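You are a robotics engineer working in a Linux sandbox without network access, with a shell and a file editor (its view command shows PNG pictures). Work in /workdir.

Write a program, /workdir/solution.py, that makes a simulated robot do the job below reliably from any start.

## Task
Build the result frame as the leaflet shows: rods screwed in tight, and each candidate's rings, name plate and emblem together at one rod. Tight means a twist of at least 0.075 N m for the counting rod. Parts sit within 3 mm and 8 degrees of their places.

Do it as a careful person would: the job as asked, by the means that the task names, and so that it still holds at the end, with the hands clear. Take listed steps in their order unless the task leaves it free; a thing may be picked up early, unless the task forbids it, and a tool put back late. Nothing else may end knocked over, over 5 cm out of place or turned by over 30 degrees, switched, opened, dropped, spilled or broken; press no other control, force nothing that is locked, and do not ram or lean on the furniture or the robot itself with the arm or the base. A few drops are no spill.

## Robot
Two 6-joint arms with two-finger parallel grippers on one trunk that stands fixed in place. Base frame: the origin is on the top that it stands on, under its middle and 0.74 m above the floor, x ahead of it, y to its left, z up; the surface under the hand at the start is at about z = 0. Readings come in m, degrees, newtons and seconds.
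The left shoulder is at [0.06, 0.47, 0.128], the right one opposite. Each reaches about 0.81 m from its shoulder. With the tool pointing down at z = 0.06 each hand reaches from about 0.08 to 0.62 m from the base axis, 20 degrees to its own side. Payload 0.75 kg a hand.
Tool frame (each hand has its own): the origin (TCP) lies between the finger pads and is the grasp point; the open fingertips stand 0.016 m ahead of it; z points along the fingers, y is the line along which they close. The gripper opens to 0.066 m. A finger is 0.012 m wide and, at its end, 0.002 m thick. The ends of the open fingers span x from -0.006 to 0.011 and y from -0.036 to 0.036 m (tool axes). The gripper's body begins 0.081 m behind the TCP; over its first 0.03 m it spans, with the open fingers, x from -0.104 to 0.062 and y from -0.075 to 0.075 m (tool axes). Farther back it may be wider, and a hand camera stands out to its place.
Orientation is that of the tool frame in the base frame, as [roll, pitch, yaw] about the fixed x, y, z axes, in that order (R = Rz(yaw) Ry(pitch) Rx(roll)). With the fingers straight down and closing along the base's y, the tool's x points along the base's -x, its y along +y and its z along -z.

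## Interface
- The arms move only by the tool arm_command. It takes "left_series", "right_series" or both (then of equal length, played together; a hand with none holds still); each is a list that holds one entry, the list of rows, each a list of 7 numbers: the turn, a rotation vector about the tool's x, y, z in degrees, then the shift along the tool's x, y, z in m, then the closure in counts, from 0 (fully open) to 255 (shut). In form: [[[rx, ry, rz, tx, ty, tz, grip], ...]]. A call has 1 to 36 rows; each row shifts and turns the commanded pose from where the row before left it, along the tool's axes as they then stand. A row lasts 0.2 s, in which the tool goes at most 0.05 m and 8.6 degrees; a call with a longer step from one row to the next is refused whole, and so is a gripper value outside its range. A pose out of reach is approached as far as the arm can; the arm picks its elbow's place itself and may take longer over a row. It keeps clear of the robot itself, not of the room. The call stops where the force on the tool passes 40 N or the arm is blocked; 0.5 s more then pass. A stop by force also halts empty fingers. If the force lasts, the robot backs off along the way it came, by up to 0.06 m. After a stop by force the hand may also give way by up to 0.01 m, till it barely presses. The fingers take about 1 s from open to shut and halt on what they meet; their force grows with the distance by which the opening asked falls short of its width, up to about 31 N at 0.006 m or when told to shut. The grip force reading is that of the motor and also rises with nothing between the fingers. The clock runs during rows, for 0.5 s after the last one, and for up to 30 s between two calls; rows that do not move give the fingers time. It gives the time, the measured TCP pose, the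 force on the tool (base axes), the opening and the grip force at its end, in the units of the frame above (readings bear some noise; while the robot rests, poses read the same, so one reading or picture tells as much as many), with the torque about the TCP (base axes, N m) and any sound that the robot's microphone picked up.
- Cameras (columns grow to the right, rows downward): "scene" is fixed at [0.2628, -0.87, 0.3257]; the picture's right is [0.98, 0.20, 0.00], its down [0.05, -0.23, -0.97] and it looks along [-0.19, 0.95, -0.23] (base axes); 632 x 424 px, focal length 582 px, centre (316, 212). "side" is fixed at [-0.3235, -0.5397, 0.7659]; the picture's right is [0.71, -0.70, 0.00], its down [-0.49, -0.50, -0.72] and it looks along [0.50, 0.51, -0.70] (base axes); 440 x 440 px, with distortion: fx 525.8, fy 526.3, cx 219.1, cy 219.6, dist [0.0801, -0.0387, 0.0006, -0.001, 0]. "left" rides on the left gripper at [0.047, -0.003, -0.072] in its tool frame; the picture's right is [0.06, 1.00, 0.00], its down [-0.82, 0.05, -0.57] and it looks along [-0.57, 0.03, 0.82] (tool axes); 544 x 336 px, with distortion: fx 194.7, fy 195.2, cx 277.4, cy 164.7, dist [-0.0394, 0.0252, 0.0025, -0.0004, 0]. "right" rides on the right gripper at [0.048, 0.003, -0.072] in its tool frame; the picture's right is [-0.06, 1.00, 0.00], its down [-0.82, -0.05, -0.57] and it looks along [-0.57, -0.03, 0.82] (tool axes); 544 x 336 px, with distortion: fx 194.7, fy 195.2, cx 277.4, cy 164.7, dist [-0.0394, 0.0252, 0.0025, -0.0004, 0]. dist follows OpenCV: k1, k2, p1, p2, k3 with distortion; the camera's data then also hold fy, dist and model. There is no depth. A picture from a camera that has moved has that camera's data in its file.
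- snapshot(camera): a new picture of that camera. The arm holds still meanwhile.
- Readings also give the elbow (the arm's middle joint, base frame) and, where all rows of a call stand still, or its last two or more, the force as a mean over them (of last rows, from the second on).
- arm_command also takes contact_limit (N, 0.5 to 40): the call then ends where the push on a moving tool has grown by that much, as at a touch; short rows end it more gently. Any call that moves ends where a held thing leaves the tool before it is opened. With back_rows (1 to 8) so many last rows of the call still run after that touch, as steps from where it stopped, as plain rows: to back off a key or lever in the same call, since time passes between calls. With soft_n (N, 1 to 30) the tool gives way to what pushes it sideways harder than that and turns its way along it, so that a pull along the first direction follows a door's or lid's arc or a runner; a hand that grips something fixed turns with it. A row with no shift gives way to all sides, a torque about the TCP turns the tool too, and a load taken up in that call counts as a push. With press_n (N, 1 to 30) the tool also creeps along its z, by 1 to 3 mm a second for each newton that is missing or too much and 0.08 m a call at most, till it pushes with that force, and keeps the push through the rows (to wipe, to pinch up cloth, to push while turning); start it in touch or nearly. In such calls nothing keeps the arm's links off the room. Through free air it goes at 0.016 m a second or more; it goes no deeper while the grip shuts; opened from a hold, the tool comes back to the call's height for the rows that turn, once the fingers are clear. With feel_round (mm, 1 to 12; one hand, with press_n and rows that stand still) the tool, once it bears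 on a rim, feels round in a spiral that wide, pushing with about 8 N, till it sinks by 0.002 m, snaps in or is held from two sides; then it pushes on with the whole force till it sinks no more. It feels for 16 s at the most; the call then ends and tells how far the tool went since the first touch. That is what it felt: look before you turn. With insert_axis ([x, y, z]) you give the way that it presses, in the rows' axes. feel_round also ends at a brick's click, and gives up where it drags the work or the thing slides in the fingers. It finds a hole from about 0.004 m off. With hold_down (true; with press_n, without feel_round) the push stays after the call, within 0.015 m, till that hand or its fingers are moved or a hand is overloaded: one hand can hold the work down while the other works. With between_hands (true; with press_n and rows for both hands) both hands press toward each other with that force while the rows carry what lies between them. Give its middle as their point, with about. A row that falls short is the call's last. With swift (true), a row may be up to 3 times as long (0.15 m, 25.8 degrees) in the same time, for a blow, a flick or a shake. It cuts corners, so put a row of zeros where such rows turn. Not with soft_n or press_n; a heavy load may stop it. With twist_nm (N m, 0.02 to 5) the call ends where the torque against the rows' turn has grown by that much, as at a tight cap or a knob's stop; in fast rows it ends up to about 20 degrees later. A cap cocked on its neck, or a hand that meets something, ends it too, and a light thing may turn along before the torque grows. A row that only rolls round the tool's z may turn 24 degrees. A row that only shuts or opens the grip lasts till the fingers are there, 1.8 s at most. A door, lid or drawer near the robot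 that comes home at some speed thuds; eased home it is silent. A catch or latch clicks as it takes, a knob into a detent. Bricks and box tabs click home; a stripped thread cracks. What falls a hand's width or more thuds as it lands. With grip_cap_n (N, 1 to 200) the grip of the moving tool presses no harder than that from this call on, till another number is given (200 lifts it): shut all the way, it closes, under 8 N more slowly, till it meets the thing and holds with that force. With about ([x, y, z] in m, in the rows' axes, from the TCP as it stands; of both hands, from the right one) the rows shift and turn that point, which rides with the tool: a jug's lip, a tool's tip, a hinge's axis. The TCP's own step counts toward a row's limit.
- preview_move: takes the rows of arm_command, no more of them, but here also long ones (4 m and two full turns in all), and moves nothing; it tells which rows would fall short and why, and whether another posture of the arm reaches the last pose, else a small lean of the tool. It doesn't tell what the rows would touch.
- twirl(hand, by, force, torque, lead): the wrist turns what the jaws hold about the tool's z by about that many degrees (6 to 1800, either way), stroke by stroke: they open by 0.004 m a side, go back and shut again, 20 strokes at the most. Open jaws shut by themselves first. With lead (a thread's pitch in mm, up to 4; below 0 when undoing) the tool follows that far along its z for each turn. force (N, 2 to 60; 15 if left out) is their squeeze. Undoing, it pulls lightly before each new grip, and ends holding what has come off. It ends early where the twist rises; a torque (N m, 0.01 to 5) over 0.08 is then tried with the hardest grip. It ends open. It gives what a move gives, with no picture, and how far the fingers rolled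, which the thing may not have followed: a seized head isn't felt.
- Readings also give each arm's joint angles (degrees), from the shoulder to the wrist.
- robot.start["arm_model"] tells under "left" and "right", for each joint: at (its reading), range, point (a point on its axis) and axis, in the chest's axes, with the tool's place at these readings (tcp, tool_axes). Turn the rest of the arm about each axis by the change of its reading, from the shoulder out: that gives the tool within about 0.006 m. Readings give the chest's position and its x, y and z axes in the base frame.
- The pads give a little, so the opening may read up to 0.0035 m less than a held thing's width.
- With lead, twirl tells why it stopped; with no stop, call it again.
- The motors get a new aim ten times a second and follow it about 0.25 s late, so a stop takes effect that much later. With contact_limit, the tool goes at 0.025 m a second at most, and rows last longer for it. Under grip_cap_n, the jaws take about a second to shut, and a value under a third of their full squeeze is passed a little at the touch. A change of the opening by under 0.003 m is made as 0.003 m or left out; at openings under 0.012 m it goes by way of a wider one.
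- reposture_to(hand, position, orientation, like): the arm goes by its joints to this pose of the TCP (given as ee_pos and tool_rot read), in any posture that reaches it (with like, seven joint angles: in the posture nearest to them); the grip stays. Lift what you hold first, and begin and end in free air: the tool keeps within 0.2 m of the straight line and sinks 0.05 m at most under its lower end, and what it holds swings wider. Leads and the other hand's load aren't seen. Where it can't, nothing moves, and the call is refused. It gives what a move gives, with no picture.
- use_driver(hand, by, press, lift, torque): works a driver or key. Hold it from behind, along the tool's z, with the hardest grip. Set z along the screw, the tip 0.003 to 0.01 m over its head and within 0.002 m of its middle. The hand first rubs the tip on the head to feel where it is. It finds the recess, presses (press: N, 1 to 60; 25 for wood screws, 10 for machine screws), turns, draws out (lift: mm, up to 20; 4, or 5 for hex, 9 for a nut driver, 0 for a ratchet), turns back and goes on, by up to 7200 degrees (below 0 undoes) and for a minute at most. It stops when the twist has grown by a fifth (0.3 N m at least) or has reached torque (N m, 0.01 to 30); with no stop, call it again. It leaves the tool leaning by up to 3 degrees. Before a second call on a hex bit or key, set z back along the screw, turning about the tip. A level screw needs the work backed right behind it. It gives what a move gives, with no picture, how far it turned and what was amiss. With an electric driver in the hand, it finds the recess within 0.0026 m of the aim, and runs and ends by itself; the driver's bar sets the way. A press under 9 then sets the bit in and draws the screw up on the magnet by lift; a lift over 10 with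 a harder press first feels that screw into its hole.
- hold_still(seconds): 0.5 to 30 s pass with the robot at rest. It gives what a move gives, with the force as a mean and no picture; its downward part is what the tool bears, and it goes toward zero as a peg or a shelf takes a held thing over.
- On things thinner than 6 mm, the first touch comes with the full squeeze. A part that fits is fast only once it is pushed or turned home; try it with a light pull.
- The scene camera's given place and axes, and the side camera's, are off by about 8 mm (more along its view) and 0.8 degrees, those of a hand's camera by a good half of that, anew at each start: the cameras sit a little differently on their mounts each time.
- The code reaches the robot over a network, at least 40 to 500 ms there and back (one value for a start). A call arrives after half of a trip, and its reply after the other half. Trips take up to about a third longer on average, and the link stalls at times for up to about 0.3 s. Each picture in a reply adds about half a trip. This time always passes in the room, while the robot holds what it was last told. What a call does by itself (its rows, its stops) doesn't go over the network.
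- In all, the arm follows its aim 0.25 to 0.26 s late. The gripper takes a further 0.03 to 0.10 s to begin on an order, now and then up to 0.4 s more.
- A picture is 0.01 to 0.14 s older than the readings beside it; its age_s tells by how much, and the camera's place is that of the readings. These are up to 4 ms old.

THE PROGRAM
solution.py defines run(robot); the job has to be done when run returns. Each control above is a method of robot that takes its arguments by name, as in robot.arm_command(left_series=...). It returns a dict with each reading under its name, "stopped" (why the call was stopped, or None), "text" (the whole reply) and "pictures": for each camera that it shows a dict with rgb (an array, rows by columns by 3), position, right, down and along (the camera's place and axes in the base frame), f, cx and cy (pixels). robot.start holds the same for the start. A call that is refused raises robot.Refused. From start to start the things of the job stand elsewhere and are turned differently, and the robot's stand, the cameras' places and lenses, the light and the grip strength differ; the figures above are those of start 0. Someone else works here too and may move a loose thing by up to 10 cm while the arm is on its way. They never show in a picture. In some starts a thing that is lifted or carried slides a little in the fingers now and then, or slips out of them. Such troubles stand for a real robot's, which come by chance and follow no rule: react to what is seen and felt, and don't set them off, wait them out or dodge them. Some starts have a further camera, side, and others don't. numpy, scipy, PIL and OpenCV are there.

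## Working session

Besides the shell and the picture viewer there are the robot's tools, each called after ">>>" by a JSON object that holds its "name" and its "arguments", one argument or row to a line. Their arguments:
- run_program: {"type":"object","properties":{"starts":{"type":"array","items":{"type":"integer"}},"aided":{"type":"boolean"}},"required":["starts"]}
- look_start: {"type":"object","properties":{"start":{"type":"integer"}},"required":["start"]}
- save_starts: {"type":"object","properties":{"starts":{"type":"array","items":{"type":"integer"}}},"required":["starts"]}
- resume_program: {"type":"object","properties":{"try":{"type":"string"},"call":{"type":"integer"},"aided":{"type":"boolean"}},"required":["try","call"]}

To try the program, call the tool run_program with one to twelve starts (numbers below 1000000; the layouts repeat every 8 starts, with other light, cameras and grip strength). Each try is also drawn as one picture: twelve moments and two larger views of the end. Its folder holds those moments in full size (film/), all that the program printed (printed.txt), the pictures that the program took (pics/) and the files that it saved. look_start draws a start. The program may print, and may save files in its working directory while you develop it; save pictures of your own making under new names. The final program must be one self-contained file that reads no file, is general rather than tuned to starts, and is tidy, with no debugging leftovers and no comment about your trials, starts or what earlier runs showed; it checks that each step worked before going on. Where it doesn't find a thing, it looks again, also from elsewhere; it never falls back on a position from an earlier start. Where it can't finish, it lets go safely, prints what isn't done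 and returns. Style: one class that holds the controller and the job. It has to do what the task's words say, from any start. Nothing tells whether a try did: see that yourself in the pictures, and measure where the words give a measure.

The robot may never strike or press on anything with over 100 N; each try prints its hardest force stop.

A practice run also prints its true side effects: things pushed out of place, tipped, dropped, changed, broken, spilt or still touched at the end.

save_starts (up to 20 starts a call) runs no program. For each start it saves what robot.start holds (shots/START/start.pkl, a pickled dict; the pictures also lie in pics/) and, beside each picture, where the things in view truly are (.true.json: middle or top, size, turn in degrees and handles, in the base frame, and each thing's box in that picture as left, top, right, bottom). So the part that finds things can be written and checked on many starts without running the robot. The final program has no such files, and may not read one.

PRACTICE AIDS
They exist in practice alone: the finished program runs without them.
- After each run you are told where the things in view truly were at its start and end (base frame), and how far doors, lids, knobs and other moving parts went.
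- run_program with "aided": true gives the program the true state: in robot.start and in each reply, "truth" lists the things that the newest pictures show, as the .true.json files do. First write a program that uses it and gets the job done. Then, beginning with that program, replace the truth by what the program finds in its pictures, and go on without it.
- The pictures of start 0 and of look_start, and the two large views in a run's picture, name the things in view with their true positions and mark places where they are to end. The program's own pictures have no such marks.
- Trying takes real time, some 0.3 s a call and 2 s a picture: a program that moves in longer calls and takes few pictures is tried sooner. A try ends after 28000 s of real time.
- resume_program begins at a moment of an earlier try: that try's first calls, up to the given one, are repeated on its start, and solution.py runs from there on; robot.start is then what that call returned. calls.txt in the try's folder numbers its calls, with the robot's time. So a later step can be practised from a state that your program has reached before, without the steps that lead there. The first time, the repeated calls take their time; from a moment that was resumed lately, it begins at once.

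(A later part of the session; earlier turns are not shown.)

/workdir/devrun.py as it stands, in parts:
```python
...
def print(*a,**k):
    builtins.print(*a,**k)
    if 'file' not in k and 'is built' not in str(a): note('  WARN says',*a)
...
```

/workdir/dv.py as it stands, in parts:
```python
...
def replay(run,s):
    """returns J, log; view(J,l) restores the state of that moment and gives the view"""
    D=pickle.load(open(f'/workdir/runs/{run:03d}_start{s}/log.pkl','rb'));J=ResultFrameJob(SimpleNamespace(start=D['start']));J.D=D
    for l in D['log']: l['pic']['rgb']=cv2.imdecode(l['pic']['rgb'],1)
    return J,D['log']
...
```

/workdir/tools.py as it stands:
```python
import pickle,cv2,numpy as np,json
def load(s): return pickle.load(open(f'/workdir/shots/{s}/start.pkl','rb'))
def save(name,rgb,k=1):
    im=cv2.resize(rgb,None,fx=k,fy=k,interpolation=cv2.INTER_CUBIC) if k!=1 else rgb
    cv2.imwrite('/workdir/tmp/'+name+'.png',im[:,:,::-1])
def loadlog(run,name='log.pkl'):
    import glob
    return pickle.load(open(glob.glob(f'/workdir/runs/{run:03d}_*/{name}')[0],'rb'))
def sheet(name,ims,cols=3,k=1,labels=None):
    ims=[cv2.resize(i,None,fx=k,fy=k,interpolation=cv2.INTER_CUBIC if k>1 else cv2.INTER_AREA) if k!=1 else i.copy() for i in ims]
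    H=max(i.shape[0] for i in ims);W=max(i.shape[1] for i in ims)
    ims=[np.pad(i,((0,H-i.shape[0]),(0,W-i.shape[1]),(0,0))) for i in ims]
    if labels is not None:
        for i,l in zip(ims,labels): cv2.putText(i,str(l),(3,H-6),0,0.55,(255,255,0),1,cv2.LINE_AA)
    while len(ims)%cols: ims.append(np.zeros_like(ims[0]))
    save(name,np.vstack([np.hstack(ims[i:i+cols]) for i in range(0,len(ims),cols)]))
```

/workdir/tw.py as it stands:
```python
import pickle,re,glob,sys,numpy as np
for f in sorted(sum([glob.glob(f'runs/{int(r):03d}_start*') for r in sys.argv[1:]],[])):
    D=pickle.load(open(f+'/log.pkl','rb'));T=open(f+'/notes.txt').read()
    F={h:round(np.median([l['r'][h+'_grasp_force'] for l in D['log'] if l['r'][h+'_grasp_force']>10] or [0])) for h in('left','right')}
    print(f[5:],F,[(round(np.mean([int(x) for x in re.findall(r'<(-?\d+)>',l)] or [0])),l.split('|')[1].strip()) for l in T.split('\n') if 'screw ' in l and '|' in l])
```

```bash
cd /workdir && cat src/d_job.py; cat mk.sh xfull.py
```

```text
    # ------------------------------------------------------------ keeping track of the parts

    def take_stock(self):
        """Surveys the table with both hands, calibrates them and finds the parts."""
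        for lift in (0, 0.02, 0.04):
            stations = [(x, y, z + lift, azimuth, tilt) for x, y, z, azimuth, tilt in STATIONS]
            views = [view for arm in self.arms.values() for view in self.survey(arm, stations)]
            if self.calibrate(views):
                break
            self.base.pose = None
        else:
            raise RuntimeError("the base does not show clearly")
        missing = [part for part in self.parts if part.pose is None and part.slot is None and not self.find(views, part)]
        found = [part for part in self.parts if part.pose is not None]
        self.fit(views, found, RESTING, (3, 2), list(self.arms.values()))
        for part in missing:
            self.search(part)
        if self.rack.pose is None:
            raise RuntimeError("the rack is nowhere to be seen")
        self.fill_rack()

    def fill_rack(self):
        for rod in self.rods:
            if not rod.done and rod.holder is None:
                rod.pose = self.rack.pose @ rod.slot

    def confirm(self, views, part):
        """Refines the pose of a part on the table in close pictures, and tells whether it shows there."""
        before = part.pose
        part.pose = shift(*before[:2, 3]) @ turn(Z, yaw_of(before))
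        if self.support(self.fit(views, [part], REVISITED, (12, 7, 4, 2))) > (0.4 if part is self.base else 0.5):
            return True
        part.pose = before
        return False

    def search(self, part, views=()):
        """Looks for a part round where it was last, then all over the table. Tells whether it was found."""
        views, self.failed = list(views), []
        x, y = (0.2, 0.2) if part.pose is None else part.pose[:2, 3]
        near, far = sorted(self.arms.values(), key=lambda arm: -y * SIDE[arm.hand])
        around_it = [(x, -abs(y), 0.24, azimuth, 0) for azimuth in (0, 90, -90) if part.pose is not None]
        rounds = list(product([near], around_it)) + list(product([near, far], STATIONS + MORE_STATIONS))
        for arm, station in rounds:
            views += self.survey(arm, [station])
            if len(views) > 1 and self.find(views, part):
                return True
        return False

    def locate(self, views, part):
        """Makes sure where a part is, and tells whether that is still where it was thought to be."""
        before = part.pose
        seen = self.confirm(views, part)
        if not seen and not self.search(part, views):
            raise RuntimeError(f"the {part.name} is nowhere to be seen")
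        if part is self.rack:
            self.fill_rack()
        return seen and norm(part.pose[:3, 3] - before[:3, 3]) < 0.005

    # ------------------------------------------------------------ planning a grip

    def grasps(self, part):
        """The ways to take a part: the tool's pose in the part's frame, its tilt and the width."""
        for (rank, (height, direction, width)), angle, tilt in product(enumerate(part.grips), part.turns, TILTS):
            grip = part.pose @ shift(0, 0, height * MM) @ turn(Z, direction + angle)
            if abs(grip[2, 0]) < 0.3:
                tool = shift(*grip[:3, 3]) @ pointing_down(yaw_of(grip) - 90, tilt) @ shift(*-PAD)
                tool[2, 3] += max(0, 0.0035 - apply(tool, self.finger_points)[:, 2].min())
                yield SimpleNamespace(pose=inv(part.pose) @ tool, tilt=tilt, width=width * MM, rank=rank,
                                      middle=np.array([0, 0, height * MM]), across=turn(Z, direction + angle)[:3, 0])

    def merit(self, arm, tool, width, rise, part, graze=0.001):
        """How well an arm can come straight down to a pose from so high; None if it cannot."""
        poses = [shift(0, 0, z) @ tool for z in np.linspace(0, rise, 3)]
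        joints = [self.solve(arm, pose) for pose in poses]
        if any(q is None for q in joints):
            return None
        points = self.hand_points(width)
        room = min(self.clearance(apply(pose, points), [part], 0.012) for pose in poses)
        slack = np.minimum(np.min(joints, axis=0) - JOINT_LOW, JOINT_HIGH - np.max(joints, axis=0))
        cramped = np.maximum(0, [10, 10, 25, 10, 15, 20] - slack).sum()
        return None if room < -graze else 10 * np.sqrt(max(room, 0) / 0.012) - 0.15 * cramped - 0.02 * abs(joints[0][3])

    def plans(self, part, seat):
        """The ways to bring a part to a seat, best first: arm, grasp and the turn with which it arrives.
        The last ones have no turn: they only serve to put it somewhere handier."""
        plans, arrivals = [], {}
        for arm, grasp in product(self.arms.values(), self.grasps(part)):
            tool = part.pose @ grasp.pose
            if any(arm is other and norm(to_twist(inv(tool) @ pose)) < 0.3 for other, pose in self.failed):
                continue
            start = self.merit(arm, tool, self.opening(grasp), self.approach(part, tool), part)
            if start is None:
                continue
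            start -= 0.06 * abs(grasp.tilt - 20 * (part.kind == "rod")) + 2 * grasp.rank
            plans.append(SimpleNamespace(arm=arm, grasp=grasp, turn=None, score=start - 100))
            for angle in part.turns:
                end = seat @ turn(Z, angle) @ grasp.pose
                key = arm.hand, (np.round(end, 3) + 0.0).tobytes()
                if key not in arrivals:
                    arrivals[key] = self.merit(arm, end, grasp.width + RELEASE, self.entry(part, seat) + HOVER, part)
                if arrivals[key] is not None:
                    swing = abs(self.solve(arm, tool)[5] - self.solve(arm, end)[5])
                    score = start + arrivals[key] - 0.004 * swing
                    plans.append(SimpleNamespace(arm=arm, grasp=grasp, turn=turn(Z, angle), score=score))
        return sorted(plans, key=lambda plan: -plan.score)

    def plan(self, part, seat):
        """The best of those ways whose ends the robot agrees to reach; None if there is none."""
        verdicts = {}

        def agrees(arm, tool, rise):
            key = arm.hand, (np.round(tool, 3) + 0.0).tobytes()
            if key not in verdicts:
                self.make_way(arm)
                verdicts[key] = self.reaches(arm, tool, rise)
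            return verdicts[key]

        nearer_mast = shift(*-0.008 * unit(seat[:3, 3] * [1, 1, 0]))
        for plan in self.plans(part, seat):
            tool = part.pose @ plan.grasp.pose
            if agrees(plan.arm, tool, self.approach(part, tool)) and (plan.turn is None or agrees(
                    plan.arm, nearer_mast @ seat @ plan.turn @ plan.grasp.pose, self.entry(part, seat) + HOVER)):
                return plan
        return None

    @staticmethod
    def opening(grasp):
        return min(grasp.width + 0.015, 0.066)

    def approach(self, part, tool):
        """How far above its grasp the fingers clear the part's top."""
        return apply(part.pose, part.points)[:, 2].max() - apply(tool, self.finger_points)[:, 2].min() + 0.02

    def entry(self, part, seat):
        """How far above its seat a part meets what takes it."""
        if part.kind == "ring":
            return self.base.pose[2, 3] + (BASE_TOP + ROD_LENGTH) * MM - seat[2, 3]
        return part.entry * MM

    # ------------------------------------------------------------ handling a part

    def holds(self, arm, grasp):
        return abs(self.width(arm) - grasp.width + 0.0015) < 0.003

    def pick(self, arm, part, grasp):
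        """Looks at a part from above, takes it and lifts it. Tells whether it is in the hand."""
        stand = self.rack if part.kind == "rod" else part
        tool = part.pose @ grasp.pose
        rise = self.approach(part, tool)
        self.set_grip(arm, self.opening(grasp))
        above = shift(0, 0, rise) @ tool
        if not self.travel(arm, above):
            self.failed.append((arm, tool))
            return False
        self.settle(arm, above, within=0.004, tries=2)
        if not self.locate([self.look(arm)], stand):
            return False
        tool = part.pose @ grasp.pose
        self.move(arm, shift(0, 0, rise / 2) @ tool, PAD)
        self.move(arm, shift(0, 0, 0.004) @ tool, PAD)
        self.settle(arm, tool, PAD, within=0.0012, tries=4)
        self.relax(arm)
        found = inv(self.tool(arm)) @ part.pose
        if norm(self.offset(arm, tool, PAD)) < 0.004:
            self.set_grip(arm, 0)
        if arm.grip == 255 and self.holds(arm, grasp):
            part.pose, part.holder, arm.load, arm.grasp = self.clasped(found, grasp), arm, part, grasp
        else:
            self.failed.append((arm, tool))
            self.set_grip(arm, self.opening(grasp))
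        self.move(arm, shift(0, 0, 0.05 if stand is self.rack else 0.03) @ self.tool(arm))
        return arm.load is part

    @staticmethod
    def clasped(pose, grasp):
        """A part's pose in the tool's frame once the fingers have squared and centred it."""
        middle, across = apply(pose, grasp.middle), pose[:3, :3] @ grasp.across
        squared = from_twist(np.r_[middle * [1, 0, 1], np.cross(across, Y * np.sign(across[1]))])
        return squared @ shift(*-middle) @ pose

    def check_load(self, views, part):
        """Fits the held part to pictures, and follows it if it has slid or swivelled in the fingers."""
        before, hinge, spread = part.pose, self.hinge(part.pose), SLID_ROD if part.kind == "rod" else SLID
        best = self.agreement(self.fit(views, [part], HELD, (4, 2, 2), plain=True)) + 0.05, part.pose
        for slide, swivel in product((0, -0.004, 0.004), (0, -5, 5, -10, 10, -16, 16)):
            part.pose = hinge @ shift(0, 0, slide) @ turn(Y, swivel) @ inv(hinge) @ before
            score = self.agreement(self.fit(views, [part], spread, (7, 4, 2), priors=[before], plain=True))
            off = to_twist(inv(hinge) @ part.pose @ inv(before) @ hinge)
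            score -= 0.01 * norm(off / spread / [2, 2, 1, 2, 1, 2])
            if score > best[0]:
                best = score, part.pose
        part.pose = best[1]
        return best[0]

    @staticmethod
    def tip(part):
        """The middle of a held part's lower end, in the tool's frame."""
        return apply(part.pose, [0, 0, part.points[:, 2].min()])

    def aim(self, arm, part, place):
        """Holds the part over its place and looks at both from two heights. Tells whether it can go in."""
        for attempt in range(3):
            seat, views = self.base.pose @ place, []
            goal, entry = seat @ inv(part.pose), self.entry(part, seat)
            if self.merit(arm, goal, arm.grasp.width + RELEASE, entry + HOVER / 2, part, graze=0.004) is None:
                return False
            for height in (HOVER, HOVER / 2):
                above = shift(0, 0, entry + height) @ goal
                go = self.move if norm(self.offset(arm, above)[:2]) < 0.02 else self.travel
                go(arm, above)
                if not self.holds(arm, arm.grasp) or norm(self.offset(arm, above)) > 0.02:
                    return False
                views.append(self.look(arm))
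            self.check_load(views, part)
            (self.confirm if attempt else self.locate)(views, self.base)
            if norm(self.offset(arm, self.base.pose @ place @ inv(part.pose), self.tip(part))[:2]) < 0.006:
                return True
        return False

    def sink(self, arm, part, mouth, depth):
        """Lowers the held part in short steps till it is so far below the mouth or bears on something,
        which it presses only lightly. Returns how far below the mouth it got."""
        tip, goal, free = self.tip(part), mouth @ inv(part.pose), []
        for height in (0.007, 0.0045, 0.0025):
            self.move(arm, shift(0, 0, height) @ goal, tip)
            free.append(self.lag(arm, tip))
        off, stalls = self.offset(arm, goal, tip), 0
        for _ in range(20):
            push, guided = self.lag(arm, tip) - np.mean(free), off[2] < -0.0025
            self.step_note(arm, goal, tip, push)
            if off[2] < -depth or stalls == 3:
                break
            allowed = PUSH * (2 if guided or off[2] > 0.0015 else 1)
            step = np.clip(allowed - push, 0.0003, 0.002)
            if not self.move(arm, shift(*off[:2] * guided, off[2] - step) @ goal, tip):
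                break
            before, off = off, self.offset(arm, goal, tip)
            stalls = stalls + 1 if push > allowed / 2 and before[2] - off[2] < 0.0003 else 0
        self.relax(arm)
        return -off[2]

    def entered(self, arm, part, mouth):
        """Looks how far the whole of the held part has got below the mouth."""
        self.check_load([self.look(arm)], part)
        way = apply(mouth, part.points) - apply(self.tool(arm) @ part.pose, part.points)
        return way[:, 2].min() if norm(way.mean(0)[:2]) < 0.005 else 0

    def insert(self, arm, part, place):
        """Brings the held part to its place on the base and lowers it in, trying round about till it goes."""
        depth, sunk = 0.0025 if part.kind == "rod" else 0.0055, 0
        for count, aside in enumerate(TRIES):
            if (count % 3 == 0 or sunk > depth / 2) and not self.aim(arm, part, place):
                return False
            seat = self.base.pose @ place
            mouth = shift(0, 0, self.entry(part, seat)) @ seat
            sunk = self.sink(arm, part, shift(*aside) @ mouth, depth)
            if sunk > depth:
                self.lower(arm, part, seat)
            if not self.holds(arm, arm.grasp):
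                return False
            if sunk > depth / 2 and self.entered(arm, part, mouth) > depth:
                return True
        return False

    def lower(self, arm, part, seat):
        """Takes a part that has entered down to its seat; a ring as far as the rod lets the hand come."""
        goal, tip = seat @ inv(part.pose), self.tip(part)
        if part.kind == "ring":
            points = self.hand_points(self.width(arm))
            while self.clearance(apply(goal, points)) < 0.002:
                goal = shift(0, 0, 0.002) @ goal
        while self.offset(arm, goal, tip)[2] > 0.008:
            height = self.offset(arm, goal, tip)[2]
            step = shift(0, 0, max(0.004, height - 0.03)) @ goal
            self.move(arm, step, tip, speed=0.012)
            if norm(self.offset(arm, step, tip)) > 0.0045 or self.offset(arm, goal, tip)[2] > height - 0.001:
                self.relax(arm)
                return False
        self.move(arm, shift(0, 0, -0.003) @ goal, tip, speed=0.004)
        off = self.offset(arm, goal, tip)
        self.relax(arm)
        return norm(off[:2]) < 0.0045 and off[2] < 0.0025

    def release(self, arm):
        """Opens the fingers a little, draws them up clear of the part and turns the camera on it."""
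        part, tool = arm.load, self.tool(arm)
        part.pose, part.holder, arm.load = tool @ part.pose, None, None
        self.set_grip(arm, arm.grasp.width + RELEASE)
        top = max(apply(part.pose, part.points)[:, 2].max(), (BASE_TOP + ROD_LENGTH) * MM)
        rise = top - apply(tool, self.finger_points)[:, 2].min() + 0.02
        self.play(arm, self.climb(arm, tool, tool[2, 3] + rise) or self.straight(arm, tool, shift(0, 0, rise) @ tool), 0.02)
        self.set_grip(arm, 0.066)
        if lean_of(tool) > 15:
            self.travel(arm, tool @ shift(0, 0, rise / tool[2, 2]))

    def spots(self, arm, part):
        """Where a held part can be put away, best first: a rod in the rack, anything else on a free spot."""
        if part.slot is not None:
            return [self.rack.pose @ part.slot @ turn(Z, angle) for angle in part.turns]
        places = sorted(product(np.arange(0.1, 0.35, 0.03), np.arange(0.15, 0.36, 0.03)),
                        key=lambda place: np.hypot(place[0] - 0.22, place[1] - 0.2))
        spots = [shift(x, y * SIDE[arm.hand]) @ turn(Z, angle) for x, y in places for angle in (0, 180, 90, 270)]
        return (spot for spot in spots if self.clearance(apply(spot, part.points)) > 0.025)

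    def set_down(self, arm, part, spot):
        """Stands the held part on a spot and lets go of it there."""
        goal = spot @ inv(part.pose)
        if self.merit(arm, goal, arm.grasp.width + RELEASE, 0.06, part) is None or not self.reaches(arm, goal, 0.06):
            return False
        if not self.travel(arm, shift(0, 0, 0.06) @ goal) or not self.holds(arm, arm.grasp):
            return False
        self.check_load([self.look(arm)], part)
        if not self.lower(arm, part, spot):
            return False
        self.release(arm)
        part.pose = spot
        return True

    def put_away(self, arm):
        """Empties a hand. Tells whether the part was set down; if not, it has slipped out."""
        part = arm.load
        for spot in self.spots(arm, part):
            if not self.holds(arm, arm.grasp):
                part.pose, part.holder, arm.load = shift(*self.tool(arm)[:2, 3]), None, None
                self.set_grip(arm, 0.066)
                return False
            if self.set_down(arm, part, spot):
                return True
        raise RuntimeError(f"there is no room to set the {part.name} down")

    def is_seated(self, arm, part, place):
        """Looks whether a part sits in its place on the base, and if in doubt again from round about."""
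        x, y = (self.base.pose @ place)[:2, 3] * [1, -SIDE[arm.hand]]
        stations = [(x - 0.09 * np.cos(a), y - 0.09 * np.sin(a), 0.2, np.degrees(a), 10) for a in (0.8, 1.6, 2.4)]
        for station in [None] + stations:
            views = self.survey(arm, [station]) if station else [self.look(arm)]
            self.confirm(views, self.base)
            part.pose = self.base.pose @ place
            support = self.support(self.fit(views, [part], SEATED, (4, 2, 2)))
            off = inv(self.base.pose @ place) @ part.pose
            if support > (0.45 if part.kind == "ring" else 0.35) and norm(off[:3, 3]) < 0.0025 and lean_of(off) < 5:
                return True
        return False

    def put_in(self, part, place):
        """Takes a part from where it is to its place on the base, trying again where that fails."""
        self.failed, lost = [], part.pose is None
        for _ in range(8):
            if lost and (part.slot is not None or not self.search(part)):
                raise RuntimeError(f"the {part.name} is nowhere to be seen")
            plan, lost = self.plan(part, self.base.pose @ place), False
            if plan is None:
                raise RuntimeError(f"no hand can take the {part.name}")
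            arm = plan.arm
            if not self.pick(arm, part, plan.grasp):
                continue
            if plan.turn is None or not self.insert(arm, part, place @ plan.turn):
                lost = not self.put_away(arm)
                continue
            self.release(arm)
            if part.kind == "rod" or self.is_seated(arm, part, place @ plan.turn):
                return
            if not self.search(part):
                print(f"The {part.name} went in and is not on the table, but it does not show well in its place.")
                return
        raise RuntimeError(f"the {part.name} does not go in")

    def attach(self, part, place):
        """From now on a part counts as a piece of the base."""
        self.base.solids = self.base.solids + moved(part.solids, place)
        part.pose, part.done = None, True

    # ------------------------------------------------------------ screwing a rod in

    def grip_rod(self, arm, rod, place, azimuth, inset):
        """Grips a standing rod from above, this far from the wrist's axis."""
        def goal():
            return self.base.pose @ place @ shift(0, 0, 0.08) @ pointing_down(azimuth) @ shift(-inset)
        self.settle(arm, goal(), within=0.002, tries=2)
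        self.confirm([self.look(arm)], self.base)
        rod.pose = self.base.pose @ place @ shift(0, 0, THREAD_LENGTH / 2 * MM)
        self.settle(arm, goal(), within=0.0008, tries=4)
        self.relax(arm)
        return self.set_grip(arm, 0) > 0.007

    def run_in(self, arm, loose):
        """One stroke with a gripped rod, which ends early where the twist rises over those of a loose rod.
        Returns the angle turned and whether it rose."""
        turned = 0
        while turned <= 270:
            twist, turned = self.roll(arm, 30), turned + 30
            if len(loose) < 10 or twist < np.median(loose) + 0.05:
                loose.append(twist)
                continue
            twist, turned = np.mean([self.roll(arm, 5) for _ in range(3)]), turned + 15
            if twist > np.median(loose) + 0.05:
                return turned, True
        return turned, False

    def tighten(self, arm):
        """One short stroke on a seated rod, and on with open fingers. Returns the angle turned and the
        twist on the rod, which is the difference between the two."""
        gripping = [self.roll(arm, 6) for _ in range(5)][1:]
        self.set_grip(arm, ROD_OPENING)
        return 54, np.mean(gripping) - np.mean([self.roll(arm, 6) for _ in range(4)])

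    def screw(self, rod, place):
        """Turns a rod in stroke by stroke till the twist rises, then tightens it till the fingers slip."""
        stand = self.base.pose @ place @ shift(0, 0, 0.08)
        arm = self.arms["left" if stand[1, 3] > 0 else "right"]
        joints = self.solve(arm, stand @ pointing_down(0))
        if joints is None:
            raise RuntimeError("a rod stands out of reach")
        azimuth = 150 - SIDE[arm.hand] * joints[5]
        self.make_way(arm)
        self.set_grip(arm, ROD_OPENING)
        for _ in range(3):
            self.travel(arm, self.base.pose @ place @ shift(0, 0, 0.15) @ pointing_down(azimuth))
            if self.locate([self.look(arm)], self.base):
                break
        loose, twists, seated = [], [], False
        for _ in range(30):
            gripped = self.grip_rod(arm, rod, place, azimuth, 0.0025 if seated else 0.001)
            if seated:
                turned, twist = self.tighten(arm)
                seated = twist > TIGHT / 2
                twists = twists + [twist] if seated else []
            else:
                turned, seated = self.run_in(arm, loose)
                self.set_grip(arm, ROD_OPENING)
            self.roll(arm, -turned)
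            self.stroke_note(turned, seated, loose, twists)
            tight = len(twists) > 1 and np.mean(twists) > TIGHT
            if tight or len(twists) > 5 or not gripped:
                break
        self.move(arm, shift(0, 0, 0.06) @ self.tool(arm))
        if not (gripped and twists):
            raise RuntimeError("a rod does not screw home")
        if not tight:
            print(f"A rod is home, but the fingers slip on it at a twist of {np.mean(twists):.3f} N m.")

    # ------------------------------------------------------------ the steps

    def steps(self):
        """The leaflet's steps in their order: each part with its place on the base."""
        def place(x, k, z):
            return shift(x * MM, (1 - k) * PITCH * MM, (BASE_TOP + z) * MM)
        bar = ROD_LENGTH - SOCKET_DEPTH
        return ([(rod, place(HOLE_X, k, 0)) for k, rod in enumerate(self.rods)]
                + [(ring, place(HOLE_X, k, n * RING_HEIGHT)) for k in range(3) for n, ring in enumerate(self.rings[k])]
                + [(plate, place(POCKET_X, k, 0)) for k, plate in enumerate(self.plates)]
                + [(self.bar, place(HOLE_X, 1, bar))]
                + [(emblem, place(HOLE_X, k, bar + BAR_HEIGHT)) for k, emblem in enumerate(self.emblems)])

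    def fit_part(self, part, place):
        if part.kind == "rod":
            self.put_in(part, place @ shift(0, 0, THREAD_LENGTH * MM))
            self.screw(part, place)
        else:
            self.put_in(part, place)
        self.attach(part, place)

    def attempt(self, action, *arguments):
        try:
            action(*arguments)
        except (RuntimeError, self.robot.Refused) as trouble:
            print(f"Stopped: {trouble}.")

    def assemble(self):
        self.take_stock()
        for part, place in self.steps():
            self.fit_part(part, place)

    def clear_hand(self, arm):
        if arm.load:
            self.put_away(arm)
        self.park(arm)

    def build(self):
        self.attempt(self.assemble)
        for arm in sorted(self.arms.values(), key=lambda arm: arm.parked):
            self.attempt(self.clear_hand, arm)
        undone = [part.name for part, _ in self.steps() if not part.done]
        print("Not done: " + ", ".join(undone) if undone else "The result frame is built.")
#!/bin/sh
cd /workdir && cat src/[a-d]_*.py devrun.py $1 > solution.py && python -c "import ast;ast.parse(open('solution.py').read())"
def run(robot): devwrap(robot,lambda J:J.build())
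```

```bash
cd /workdir && ls runs | tail -20; ls runs/023_start30; cat sm.py; cat devrun.py
```

```text
020_start18
021_start20
021_start21
021_start22
021_start23
021_start24
021_start26
021_start28
021_start29
022_start21
023_start30
023_start31
023_start32
023_start33
023_start34
023_start35
023_start36
023_start37
023_start45
023_start53
calls.txt
film.png
log.pkl
notes.txt
printed.txt
solution.py
"""sm.py RUN [start [step...]] : summary of a run's notes"""
import sys,glob,re
run=int(sys.argv[1]);st=sys.argv[2] if len(sys.argv)>2 else '*';want=sys.argv[3:]
for f in sorted(glob.glob(f'/workdir/runs/{run:03d}_start{st}/notes.txt'),key=lambda f:int(re.findall(r'start(\d+)',f)[0])):
    T=re.sub(r' +',' ',open(f).read()).replace('[ ','[').replace('-0. ','0 ').replace('0. ','0 ');B=re.split(r'\n(?=\[\d+\] )','\n'+T)
    if want:
        for b in B:
            if b and b.split(']')[0][1:] in want or (b is B[0] and 'h' in want): print('\n'.join(l[:150] for l in b.split('\n')))
        continue
    o=[];odd=[]
    for b in B:
        m=re.match(r'\[(\d+)\] (.*?) call',b);n=len(re.findall(r'^ press',b,re.M))
        if m: o.append(f"{n}"+('' if b.count(' plan ')==1 else f"p{b.count(' plan ')}")+('|' if m[1] in('2','7','10','12','15','16') else ''))
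        for l in b.split('\n'):
            if re.search('FAIL|NOT |SEARCH|!!|Error|no plan|RELAY|WARN',l): odd.append((f'[{m[1]}]' if m else '')+l[:95].replace(' [0 0 0 0 0 0.]','').replace(' [0 0 0 0 0 -0.]',''))
    sc=re.findall(r'screw (.*)',T)
    print(f.split('/')[3][4:],' '.join(o),(re.findall(r'END (.*)',T) or ['running'])[0],'\n    screw',' ; '.join(sc))
    for l in odd[:12]: print('   ',l)

# ======== dev harness
import pickle,time,traceback
np.set_printoptions(precision=1,suppress=True,linewidth=200)
LOG=[];SINKS=[];WID=[];TRACE=[];MARKS=[];T0=time.process_time();CALLS=[0]
def note(*a):
    print(*[round(x,3) if isinstance(x,float) else x for x in a],file=open('notes.txt','a'))
import builtins
def print(*a,**k):
    builtins.print(*a,**k)
    if 'file' not in k and 'is built' not in str(a): note('  WARN says',*a)
def state(J):
    return dict(parts=[(p.pose,p.holder and p.holder.hand,p.done) for p in J.parts],arms={h:(a.errors,a.lens.white) for h,a in J.arms.items()},
                extra={k:getattr(J,k) for k in KEEP if hasattr(J,k)})
KEEP=('faces','racked')
def mm(p): t=to_twist(p);return np.r_[t[:3]*1e3,np.degrees(t[3:])]
class Counting:
    def __init__(s,r,start=None): s.r=r;s.start=start or r.start;s.Refused=r.Refused
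    def __getattr__(s,k):
        f=getattr(s.r,k)
        def g(**kw):
            CALLS[0]+=1;r=f(**kw)
            if 'left_width' in r: WID.append((CALLS[0],r['time'],r['left_width'],r['right_width'],r['left_ee_pos'],r['right_ee_pos']))
            snd=[l for l in r.get('text','').split('\n') if 'sound' in l or 'heard' in l or 'out of reach' in l]
            if r.get('stopped') or snd: note('  !!',CALLS[0],r.get('stopped') or '',' '.join(snd)[:200])
            return r
        return g
class Dev(ResultFrameJob):
    tag=''
    def note(s,*a): note('  ',*a)
    def make_view(s,arm,pic):
        LOG.append(dict(tag=s.tag,cam=arm.hand,pic={**pic,'rgb':cv2.imencode('.png',pic['rgb'])[1]},r={k:v for k,v in s.reading.items() if k not in('pictures','text')},state=state(s),call=CALLS[0]))
        return super().make_view(arm,pic)
    def play(s,arm,path,*a,**k):
        if not path: note('    no path');return False
        q0,c0,s0=s.joints(arm),arm.command,arm.slack;r=super().play(arm,path,*a,**k)
        TRACE.append((arm.hand,q0,c0,s0,path[-1],arm.command,arm.slack,s.joints(arm),r,len(path)));return r
    def support(s,M):
        s.last=super().support(M);return s.last
    def confirm(s,view,part,*a,**k):
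        b=part.pose;r=super().confirm(view,part,*a,**k)
        d=mm(part.pose@inv(b)) if part.holder else np.r_[(part.pose-b)[:3,3]*1e3,mm(part.pose@inv(b))[3:]]
        if not(s.quiet and r and norm(d[:3])<2.5): note(f'    #{len(LOG)-1}',part.kind+'*'*bool(part.holder),'' if r else 'FAIL',f'{s.last:.2f}',d)
        return r
    quiet=False
    def screw(s,*a):
        s.quiet=True;s.strokes=[]
        try: return super().screw(*a)
        finally: s.quiet=False;note('   screw',' '.join(s.strokes).replace('300 ','.').replace('315 ','.').replace('285 ','.'),'|',s.loose_txt)
    loose_txt=''
    def stroke_note(s,turned,seated,loose,twists):
        s.strokes.append(f'<{twists[-1]*1e3:.0f}>' if twists else f'{turned}'+'!'*bool(seated));s.loose_txt=f'{np.median(loose)*1e3:.0f}'
    def plan(s,part,seat):
        t=time.process_time();p=super().plan(part,seat)
        if p is None: note('  no plan')
        else: note('  plan',p.arm.hand,'RELAY'*(p.turn is None),'tilt',p.grasp.tilt,'w',round(p.grasp.width*1e3),'az',round(yaw_of(part.pose@p.grasp.pose@turn(Y,180))),p.turn is not None and round(yaw_of(seat@p.turn@p.grasp.pose@turn(Y,180))),'score',round(p.score,1),'at',part.pose[:3,3]*1e3,'call',CALLS[0])
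        return p
    def step_note(s,arm,goal,tip,push): s.stepn.append(np.r_[s.offset(arm,goal,tip),push]*1e3)
    def sink(s,arm,part,mouth,depth):
        s.stepn=[];r=super().sink(arm,part,mouth,depth);S=np.array(s.stepn);SINKS.append((part.name,S,r))
        note('    press','' if r>depth else 'MISS','n',len(S),'end',S[-1]);return r
    def lower(s,arm,part,seat):
        r=super().lower(arm,part,seat);note('    lowered','' if r else 'FAIL',s.offset(arm,seat@inv(part.pose),s.tip(part))*1e3,round(s.width(arm)*1e3,1));return r
    def entered(s,*a):
        r=super().entered(*a);note('    entered',round(r*1e3,1));return r
    def aim(s,*a):
        r=super().aim(*a)
        if not r: note('    aim FAIL call',CALLS[0])
        return r
    def put_away(s,arm):
        r=super().put_away(arm);note('    WARN put away',r,'call',CALLS[0]);return r
    def is_seated(s,arm,part,place):
        n=len(LOG);s.quiet=True;r=super().is_seated(arm,part,place);s.quiet=False
        note(f'    #{n} seated','' if r else 'FAIL','WARN looks'*(len(LOG)-n>1),len(LOG)-n,f'{s.last:.2f}',mm(inv(s.base.pose@place)@part.pose));return r
    def calibrate(s,views):
        r=super().calibrate(views);note('calibrate','' if r else 'FAIL',len(views),f'{s.last:.2f}');return r
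    def check_load(s,views,part):
        b=part.pose;H=s.hinge(b);r=super().check_load(views,part);d=mm(inv(H)@part.pose@inv(b)@H)
        note(f'    #{len(LOG)-1} held',f'{r:.2f}',d,'slid'*bool(norm(d[:3])>2.2 or abs(d[4])>2.5),'WARN weak'*bool(r<.45));return r
    def holds(s,arm,grasp):
        r=super().holds(arm,grasp)
        if not r: note('    WARN not held',s.width(arm),'call',CALLS[0])
        return r
    def reaches(s,*a):
        r=super().reaches(*a)
        if not r: note('    refused')
        return r
    def pick(s,arm,part,grasp):
        r=super().pick(arm,part,grasp)
        if not r: note('    pick FAILED',s.width(arm))
        return r
    def search(s,part,*a,**k):
        n=len(LOG);r=super().search(part,*a,**k);note('    SEARCH',part.name,r,len(LOG)-n,'pics',part.pose is not None and (part.pose[:3,3]*1e3,round(lean_of(part.pose))));return r
    def fit_part(s,part,place):
        MARKS.append(dict(call=CALLS[0],state=state(s),name=part.name));s.tag=part.name
        note(f'[{len(MARKS)-1}]',part.name,'call',CALLS[0],'t',round(s.reading['time']));dump(s);super().fit_part(part,place)
    def extra(s,cam):
        p=s.robot.snapshot(camera=cam)['pictures'][cam];cv2.imwrite(f'x{len(LOG):03d}_{s.tag}_{cam}.png',p['rgb'][:,:,::-1])
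def dump(J): pickle.dump(dict(log=LOG,trace=TRACE,start=J.robot.start,end=state(J),marks=MARKS,wid=WID,sinks=SINKS),open('log.pkl','wb'))
def devwrap(robot,f,start=None):
    J=Dev(Counting(robot,start))
    try: f(J)
    except Exception: note(traceback.format_exc());print(traceback.format_exc()[-600:])
    note('END done',sum(p.done for p in J.parts),'cpu',round(time.process_time()-T0,1),'sim',J.reading['time'],'pics',len(LOG));dump(J)
def load_state(J,st):
    for h,(e,w) in st['arms'].items(): J.arms[h].errors,J.arms[h].lens.white,J.arms[h].load=e,w,None
    J.base.solids=base_solids('wood');places={id(p):pl for p,pl in J.steps()}
    for p,(pose,h,done) in zip(J.parts,st['parts']):
        p.pose,p.holder,p.done=pose,h and J.arms[h],done
        if h: J.arms[h].load=p
        if done: J.attach(p,places[id(p)])
    for k,v in st.get('extra',{}).items(): setattr(J,k,v)
def resumed(robot,f,path,mark):
    """restore the state stored at mark `mark` of an earlier try"""
    D=pickle.load(open('/workdir/runs/'+path+'/log.pkl','rb'))
    def g(J):
        m=D['marks'][mark];load_state(J,m['state']);CALLS[0]=m['call']
        J.reading=J.robot.hold_still(seconds=.5)
        for h,a in J.arms.items():
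            a.command=a.expected=J.joints(a);a.grip=255 if J.reading[h+'_grasp_force']>10 else int(np.clip(round(255*(1-J.width(a)/.066)),0,255))
        f(J)
    devwrap(robot,g,D['start'])
def rest(J):
    try:
        for part,place in J.steps():
            if not part.done: J.fit_part(part,place)
    except RuntimeError as e: print(e)
    for a in J.arms.values(): J.clear_hand(a)
```

```bash
cd /workdir && python sm.py 23; python tw.py 23 | head -40
```

```text
start30 1 1 1| 1 1 1 1 1| 1 2 1| 1 1| 1 2 1| 1| 1 2 1 done 20 cpu 74.0 sim 1483.8 pics 148 
    screw .......105! <165> <174> | 89 ; .......105! <127> <118> | 80 ; .......105! <132> <121> | 113
start31 1 1 1| 1p2 1 1 1 1| 1 1 1| 1 1| 1 1 2| 1| 1 1 1 done 20 cpu 75.3 sim 1571.8 pics 150 
    screw .......75! <143> <142> | 93 ; .......105! <118> <107> | 111 ; .......75! <157> <135> | 118
    [3] #63 ring FAIL 0.00
    [3] SEARCH yellow ring True 1 pics (array([265.4, 135.6, 0 ]), 0)
    [3] pick FAILED 0.057
start32 1 1 1| 1 1 1p2 1 1| 1 1 1| 1 1| 1 1 1| 1| 1 1 1 done 20 cpu 72.4 sim 1752.0 pics 153 
    screw .......105! <113> <101> | 75 ; ......270! 54 75! <109> <123> | 84 ; .45! <60> 54 .....315! <126> <116> | 114
    [5] #76 ring FAIL 0.00
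    [5] SEARCH yellow ring True 1 pics (array([250.7, 289.5, 0 ]), 0)
    [5] pick FAILED 0.057
start33 1 1 1| 1 1 1 1p3 1| 1 1 1| 1 1| 2 1 1| 1| 1 1 1 done 20 cpu 73.1 sim 1474.5 pics 152 
    screw .......105! <122> <128> | 77 ; .......75! <113> <114> | 73 ; .......75! <122> <128> | 115
    [6] #78 ring FAIL 0.00
    [6] SEARCH yellow ring True 1 pics (array([261.4, 326.2, 0 ]), 0)
    [6] pick FAILED 0.057
    [6] #80 ring FAIL 0.05
    [6] SEARCH yellow ring True 1 pics (array([249.3, 301.3, 0 ]), 0)
    [6] pick FAILED 0.057
    [8] lowered FAIL [-0.6 0.2 73.6] 40.1
start34 1 1 1| 1 1 1 1 1| 1 1 1| 1 1| 2 1 1p2| 1| 1 1 1 done 20 cpu 72.0 sim 1606.0 pics 151 
    screw .......105! <73> <154> | 106 ; .......75! <133> <93> | 112 ; .......105! <98> <105> | 79
    [13] #117 base FAIL 0.00
    [13] #117 seated WARN looks 2 0.54 [0.3 0.1 0 0 0 0 ]
    [15] plan right RELAY tilt -15 w 14 az 129 False score -91.7 at [5.4 -339.4 0 ] call 1111
    [15] WARN put away True call 1131
start35 1 1 1| 2 2 1p2 1 1| 1 1 1| 1 1| 1 1 1| 1| 1 1 1 done 20 cpu 74.9 sim 1570.1 pics 150 
    screw .......75! <142> <156> | 93 ; .......105! <124> <113> | 89 ; .......105! <116> <151> | 92
    [5] #73 ring FAIL 0.00
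    [5] SEARCH yellow ring True 1 pics (array([380.1, 346.9, 0 ]), 0)
    [5] pick FAILED 0.057
start36 1 2 1| 1 1 1p2 1 1| 1 1 1| 1 1| 1 1 1| 1| 1 1 1 done 20 cpu 77.4 sim 1417.0 pics 155 
    screw .......135! <104> <111> | 99 ; .......120! <86> <81> | 84 ; .......105! <112> <112> | 114
    [5] #76 ring FAIL 0.04
    [5] SEARCH yellow ring True 3 pics (array([306.5, 263.8, 0 ]), 0)
    [5] pick FAILED 0.057
    [11] lowered FAIL [-0.7 0.2 69.4] 39.8
start37 1 1 1| 1 1p2 1 1 1| 1 1 1p2| 1 1| 1 1 1| 1| 1 1 1 done 20 cpu 73.7 sim 1479.6 pics 155 
    screw .......105! <98> <119> | 77 ; .45! 54 .....315! <82> <139> | 87 ; .......105! <115> <115> | 85
    [4] #69 ring FAIL 0.00
    [4] SEARCH yellow ring True 1 pics (array([343.3, 432.1, 0 ]), 0)
    [4] pick FAILED 0.057
    [10] !! 946 stopped in row 3 (left hand): the held thing left the tool; the commanded pose is now t
    [10] WARN not held 0.0 call 947
    [10] aim FAIL call 947
    [10] WARN not held 0.0 call 947
    [10] WARN put away False call 948
    [10] SEARCH green ring True 2 pics (array([177. , 391.1, 0 ]), 0)
    [13] #123 base FAIL 0.00
    [13] #123 seated WARN looks 2 0.43 [0 -0.2 0 0 0 0 ]
start45 1 1 1| 1 1 1 1 1| 1 1 1| 1 1| 1 1 1| 1| 1 1 1 done 20 cpu 71.2 sim 1874.6 pics 148 
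    screw .......135! <93> <103> | 87 ; .......105! <107> <143> | 86 ; .......75! <128> <123> | 83
start53 1 1 1| 1 1 1 1 1| 1 1 1| 1 1| 2 2 1| 1| 1 1 1 done 20 cpu 71.0 sim 1560.9 pics 151 
    screw .......105! <145> <105> | 82 ; .......135! <109> <91> | 77 ; .......105! <90> <136> | 77
023_start30 {'left': 33, 'right': 33} [(170, '89'), (122, '80'), (126, '113')]
023_start31 {'left': 33, 'right': 33} [(142, '93'), (112, '111'), (146, '118')]
023_start32 {'left': 29, 'right': 29} [(107, '75'), (116, '84'), (101, '114')]Traceback (most recent call last):
  File "/workdir/tw.py", line 3, in <module>
    D=pickle.load(open(f+'/log.pkl','rb'));T=open(f+'/notes.txt').read()
                  ~~~~^^^^^^^^^^^^^^^^^^^
FileNotFoundError: [Errno 2] No such file or directory: 'runs/023_start33/log.pkl'
```

View /workdir/runs/023_start30/film.png

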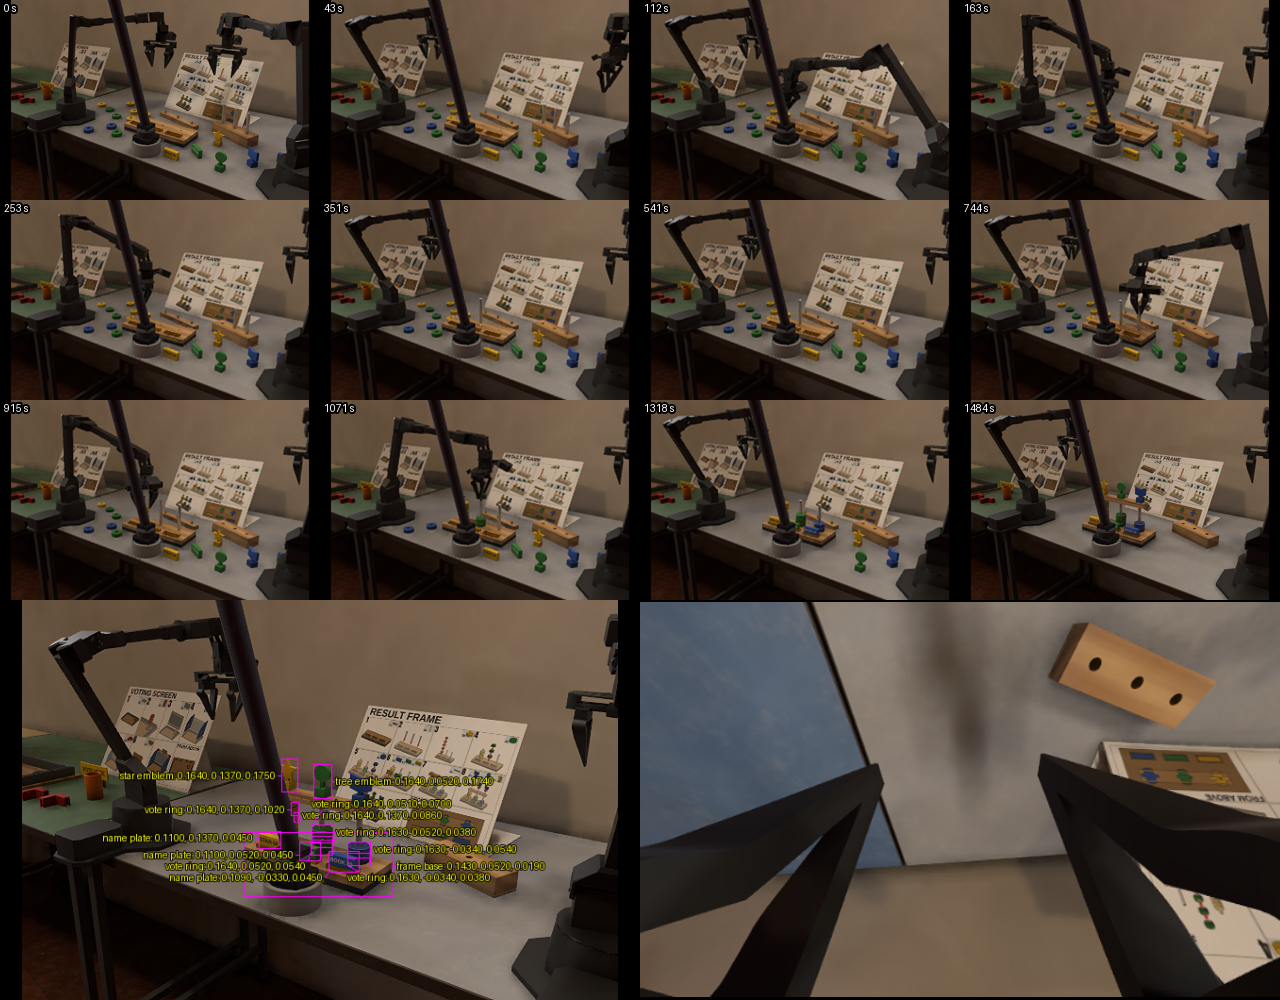

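```bash
cd /workdir
ls shots | head -30; ls shots/3 shots/3/pics; ls -la runs/023_*/log.pkl; sed -n 940,952p runs/023_start37/calls.txt | cut -c1-250; cat runs/023_start37/printed.txt; awk 'length>120{print FILENAME": "FNR": "length}' src/*.py
```

```text
0
1
10
11
12
13
14
15
2
3
4
5
6
7
8
9
shots/3:
pics
start.pkl

shots/3/pics:
000_left.json
000_left.png
000_left.true.json
000_right.json
000_right.png
000_right.true.json
000_scene.json
000_scene.png
000_scene.true.json
000_side.json
000_side.png
000_side.true.json
-rw-r--r-- 1 agent agent 37410395 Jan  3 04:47 runs/023_start30/log.pkl
-rw-r--r-- 1 agent agent 37150708 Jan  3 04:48 runs/023_start31/log.pkl
-rw-r--r-- 1 agent agent 38541695 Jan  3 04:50 runs/023_start32/log.pkl
-rw-r--r-- 1 agent agent 36305289 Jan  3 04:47 runs/023_start34/log.pkl
-rw-r--r-- 1 agent agent 37219448 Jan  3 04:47 runs/023_start35/log.pkl
-rw-r--r-- 1 agent agent 40531329 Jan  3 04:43 runs/023_start36/log.pkl
-rw-r--r-- 1 agent agent 38359660 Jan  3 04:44 runs/023_start37/log.pkl
-rw-r--r-- 1 agent agent 39833399 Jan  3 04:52 runs/023_start45/log.pkl
-rw-r--r-- 1 agent agent 40168965 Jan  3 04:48 runs/023_start53/log.pkl
940 1049.7 s snapshot
941 1050.7 s arm_command
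942 1051.5 s arm_command
943 1052.3 s arm_command
944 1053.3 s arm_command
945 1055.0 s arm_command
946 1056.8 s arm_command
947 1060.9 s arm_command
948 1063.3 s arm_command
949 1067.9 s arm_command
950 1068.0 s snapshot
951 1072.2 s arm_command
952 1072.3 s snapshot
The result frame is built.
src/a_head.py: 242: 135
src/a_head.py: 370: 122
src/b_see.py: 23: 129
src/b_see.py: 100: 124
src/b_see.py: 153: 121
src/b_see.py: 178: 122
src/c_move.py: 70: 123
src/c_move.py: 99: 121
src/d_job.py: 14: 121
src/d_job.py: 292: 124
```

```bash
cd /workdir && cat dv.py sub.py v1.py
```

```text
"""dev helpers: load the program from its pieces, replay logs, draw overlays"""
import types,time,sys,glob,os
os.environ['OMP_NUM_THREADS']='1'
from tools import *
np.set_printoptions(precision=3,suppress=True,linewidth=170)
exec(''.join(open(f).read() for f in sorted(glob.glob('/workdir/src/[a-d]_*.py'))))
def job_from(D,idx=None):
    J=ResultFrameJob(SimpleNamespace(start=D['start']));V=[]
    for l in (D['log'] if idx is None else [D['log'][i] for i in idx]):
        J.reading=l['r'];V.append(J.make_view(J.arms[l['cam']],l['pic']))
    return J,V
def overlay(J,v,k=2,parts=None,reach=2):
    im=cv2.resize(v.rgb,None,fx=k,fy=k,interpolation=cv2.INTER_CUBIC)
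    for p in parts or J.parts:
        if p.pose is None: continue
        m=J.match(v,p,reach,p.holder is not None)
        if m is None: continue
        px=m.found-m.miss[:,None]*m.normal
        for (u,w),ok,o in zip(px,(m.weight>.15)&(abs(m.miss)<1.2),m.outer):
            cv2.circle(im,(int((u+.5)*k*16-8),int((w+.5)*k*16-8)),14,((0,255,255) if o else (255,255,255)) if ok else (255,0,0),-1,cv2.LINE_AA,4)
    return im
def truth(s):
    out={}
    for f in glob.glob(f'/workdir/shots/{s%8}/pics/*.true.json'):
        for t in json.load(open(f))['things']: out[(t['name'],tuple(t['centre']))]=t
    return list(out.values())
def replay(run,s):
    """returns J, log; view(J,l) restores the state of that moment and gives the view"""
    D=pickle.load(open(f'/workdir/runs/{run:03d}_start{s}/log.pkl','rb'));J=ResultFrameJob(SimpleNamespace(start=D['start']));J.D=D
    for l in D['log']: l['pic']['rgb']=cv2.imdecode(l['pic']['rgb'],1)
    return J,D['log']
def load_state(J,st):
    for h,(e,w) in st['arms'].items(): J.arms[h].errors,J.arms[h].lens.white,J.arms[h].load=e,w,None
    J.base.solids=base_solids('wood');places={id(p):pl for p,pl in J.steps()}
    for p,(pose,h,done) in zip(J.parts,st['parts']):
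        p.pose,p.holder,p.done=pose,h and J.arms[h],done
        if h: J.arms[h].load=p
        if done: J.attach(p,places[id(p)])
    for k,v in st.get('extra',{}).items(): setattr(J,k,v)
restore=load_state
def view(J,l):
    restore(J,l['state']);J.reading=l['r'];return J.make_view(J.arms[l['cam']],l['pic'])
A,B,C,D=['/workdir/src/'+x for x in('a_head.py','b_see.py','c_move.py','d_job.py')]
def sub(f,a,b,n=1):
    s=open(f).read();assert s.count(a)>=1,(f,a);open(f,'w').write(s.replace(a,b) if n==0 else s.replace(a,b,n))
def between(f,a,b,new):
    s=open(f).read();i=s.index(a);j=s.index(b,i) if b else len(s);open(f,'w').write(s[:i]+new+s[j:])
from dv import *
# usage: v1.py run start k crop idx...
run,s,k=int(sys.argv[1]),int(sys.argv[2]),float(sys.argv[3]);crop=eval(sys.argv[4]);idx=[int(i) for i in sys.argv[5:]]
J,L=replay(run,s);ims=[]
for i in idx:
    v=view(J,L[i]);
    if i+1<len(L):
        st=L[i+1]['state']
        if L[i+1]['tag']==L[i]['tag'] and all((a[1]==b[1]) for a,b in zip(st['parts'],L[i]['state']['parts'])) and os.environ.get('NEXT'): restore(J,st)
    im=overlay(J,v,k) if not os.environ.get('RAW') else cv2.resize(v.rgb,None,fx=k,fy=k,interpolation=cv2.INTER_CUBIC)
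    if crop: x0,y0,x1,y1=crop;im=im[int(y0*k):int(y1*k),int(x0*k):int(x1*k)]
    ims.append(im)
sheet('a',ims,int(os.environ.get('COLS',3)),1,idx)
```

```bash
cd /workdir && cat > lf1.py <<'E'
from dv import *
ims=[];ids=[]
for s in (32,34,35,36,37,30,31,53):
    J,L=replay(23,s)
    # the picture that shows most white
    best=max(L[:18],key=lambda l:(l['pic']['rgb'].min(2)>120).sum())
    ims.append(L[2]['pic']['rgb']);ids.append(s)
sheet('b',ims,3,1,ids)
ims=[]
for s in range(8):
    im=cv2.imread(f'shots/{s}/pics/000_side.png') if os.path.exists(f'shots/{s}/pics/000_side.png') else None
    print(s,im is not None)
ims=[]
for s in (32,33,34,35,36,37,30,31):
    im=cv2.imread(f'runs/023_start{s}/film.png')[:,:,::-1]
    ims.append(np.ascontiguousarray(im[670:920,220:620]))
sheet('a',ims,3,1,[32,33,34,35,36,37,30,31])
E
python lf1.py
```

```text
0 True
1 True
2 True
3 True
4 True
5 True
6 True
7 True
```

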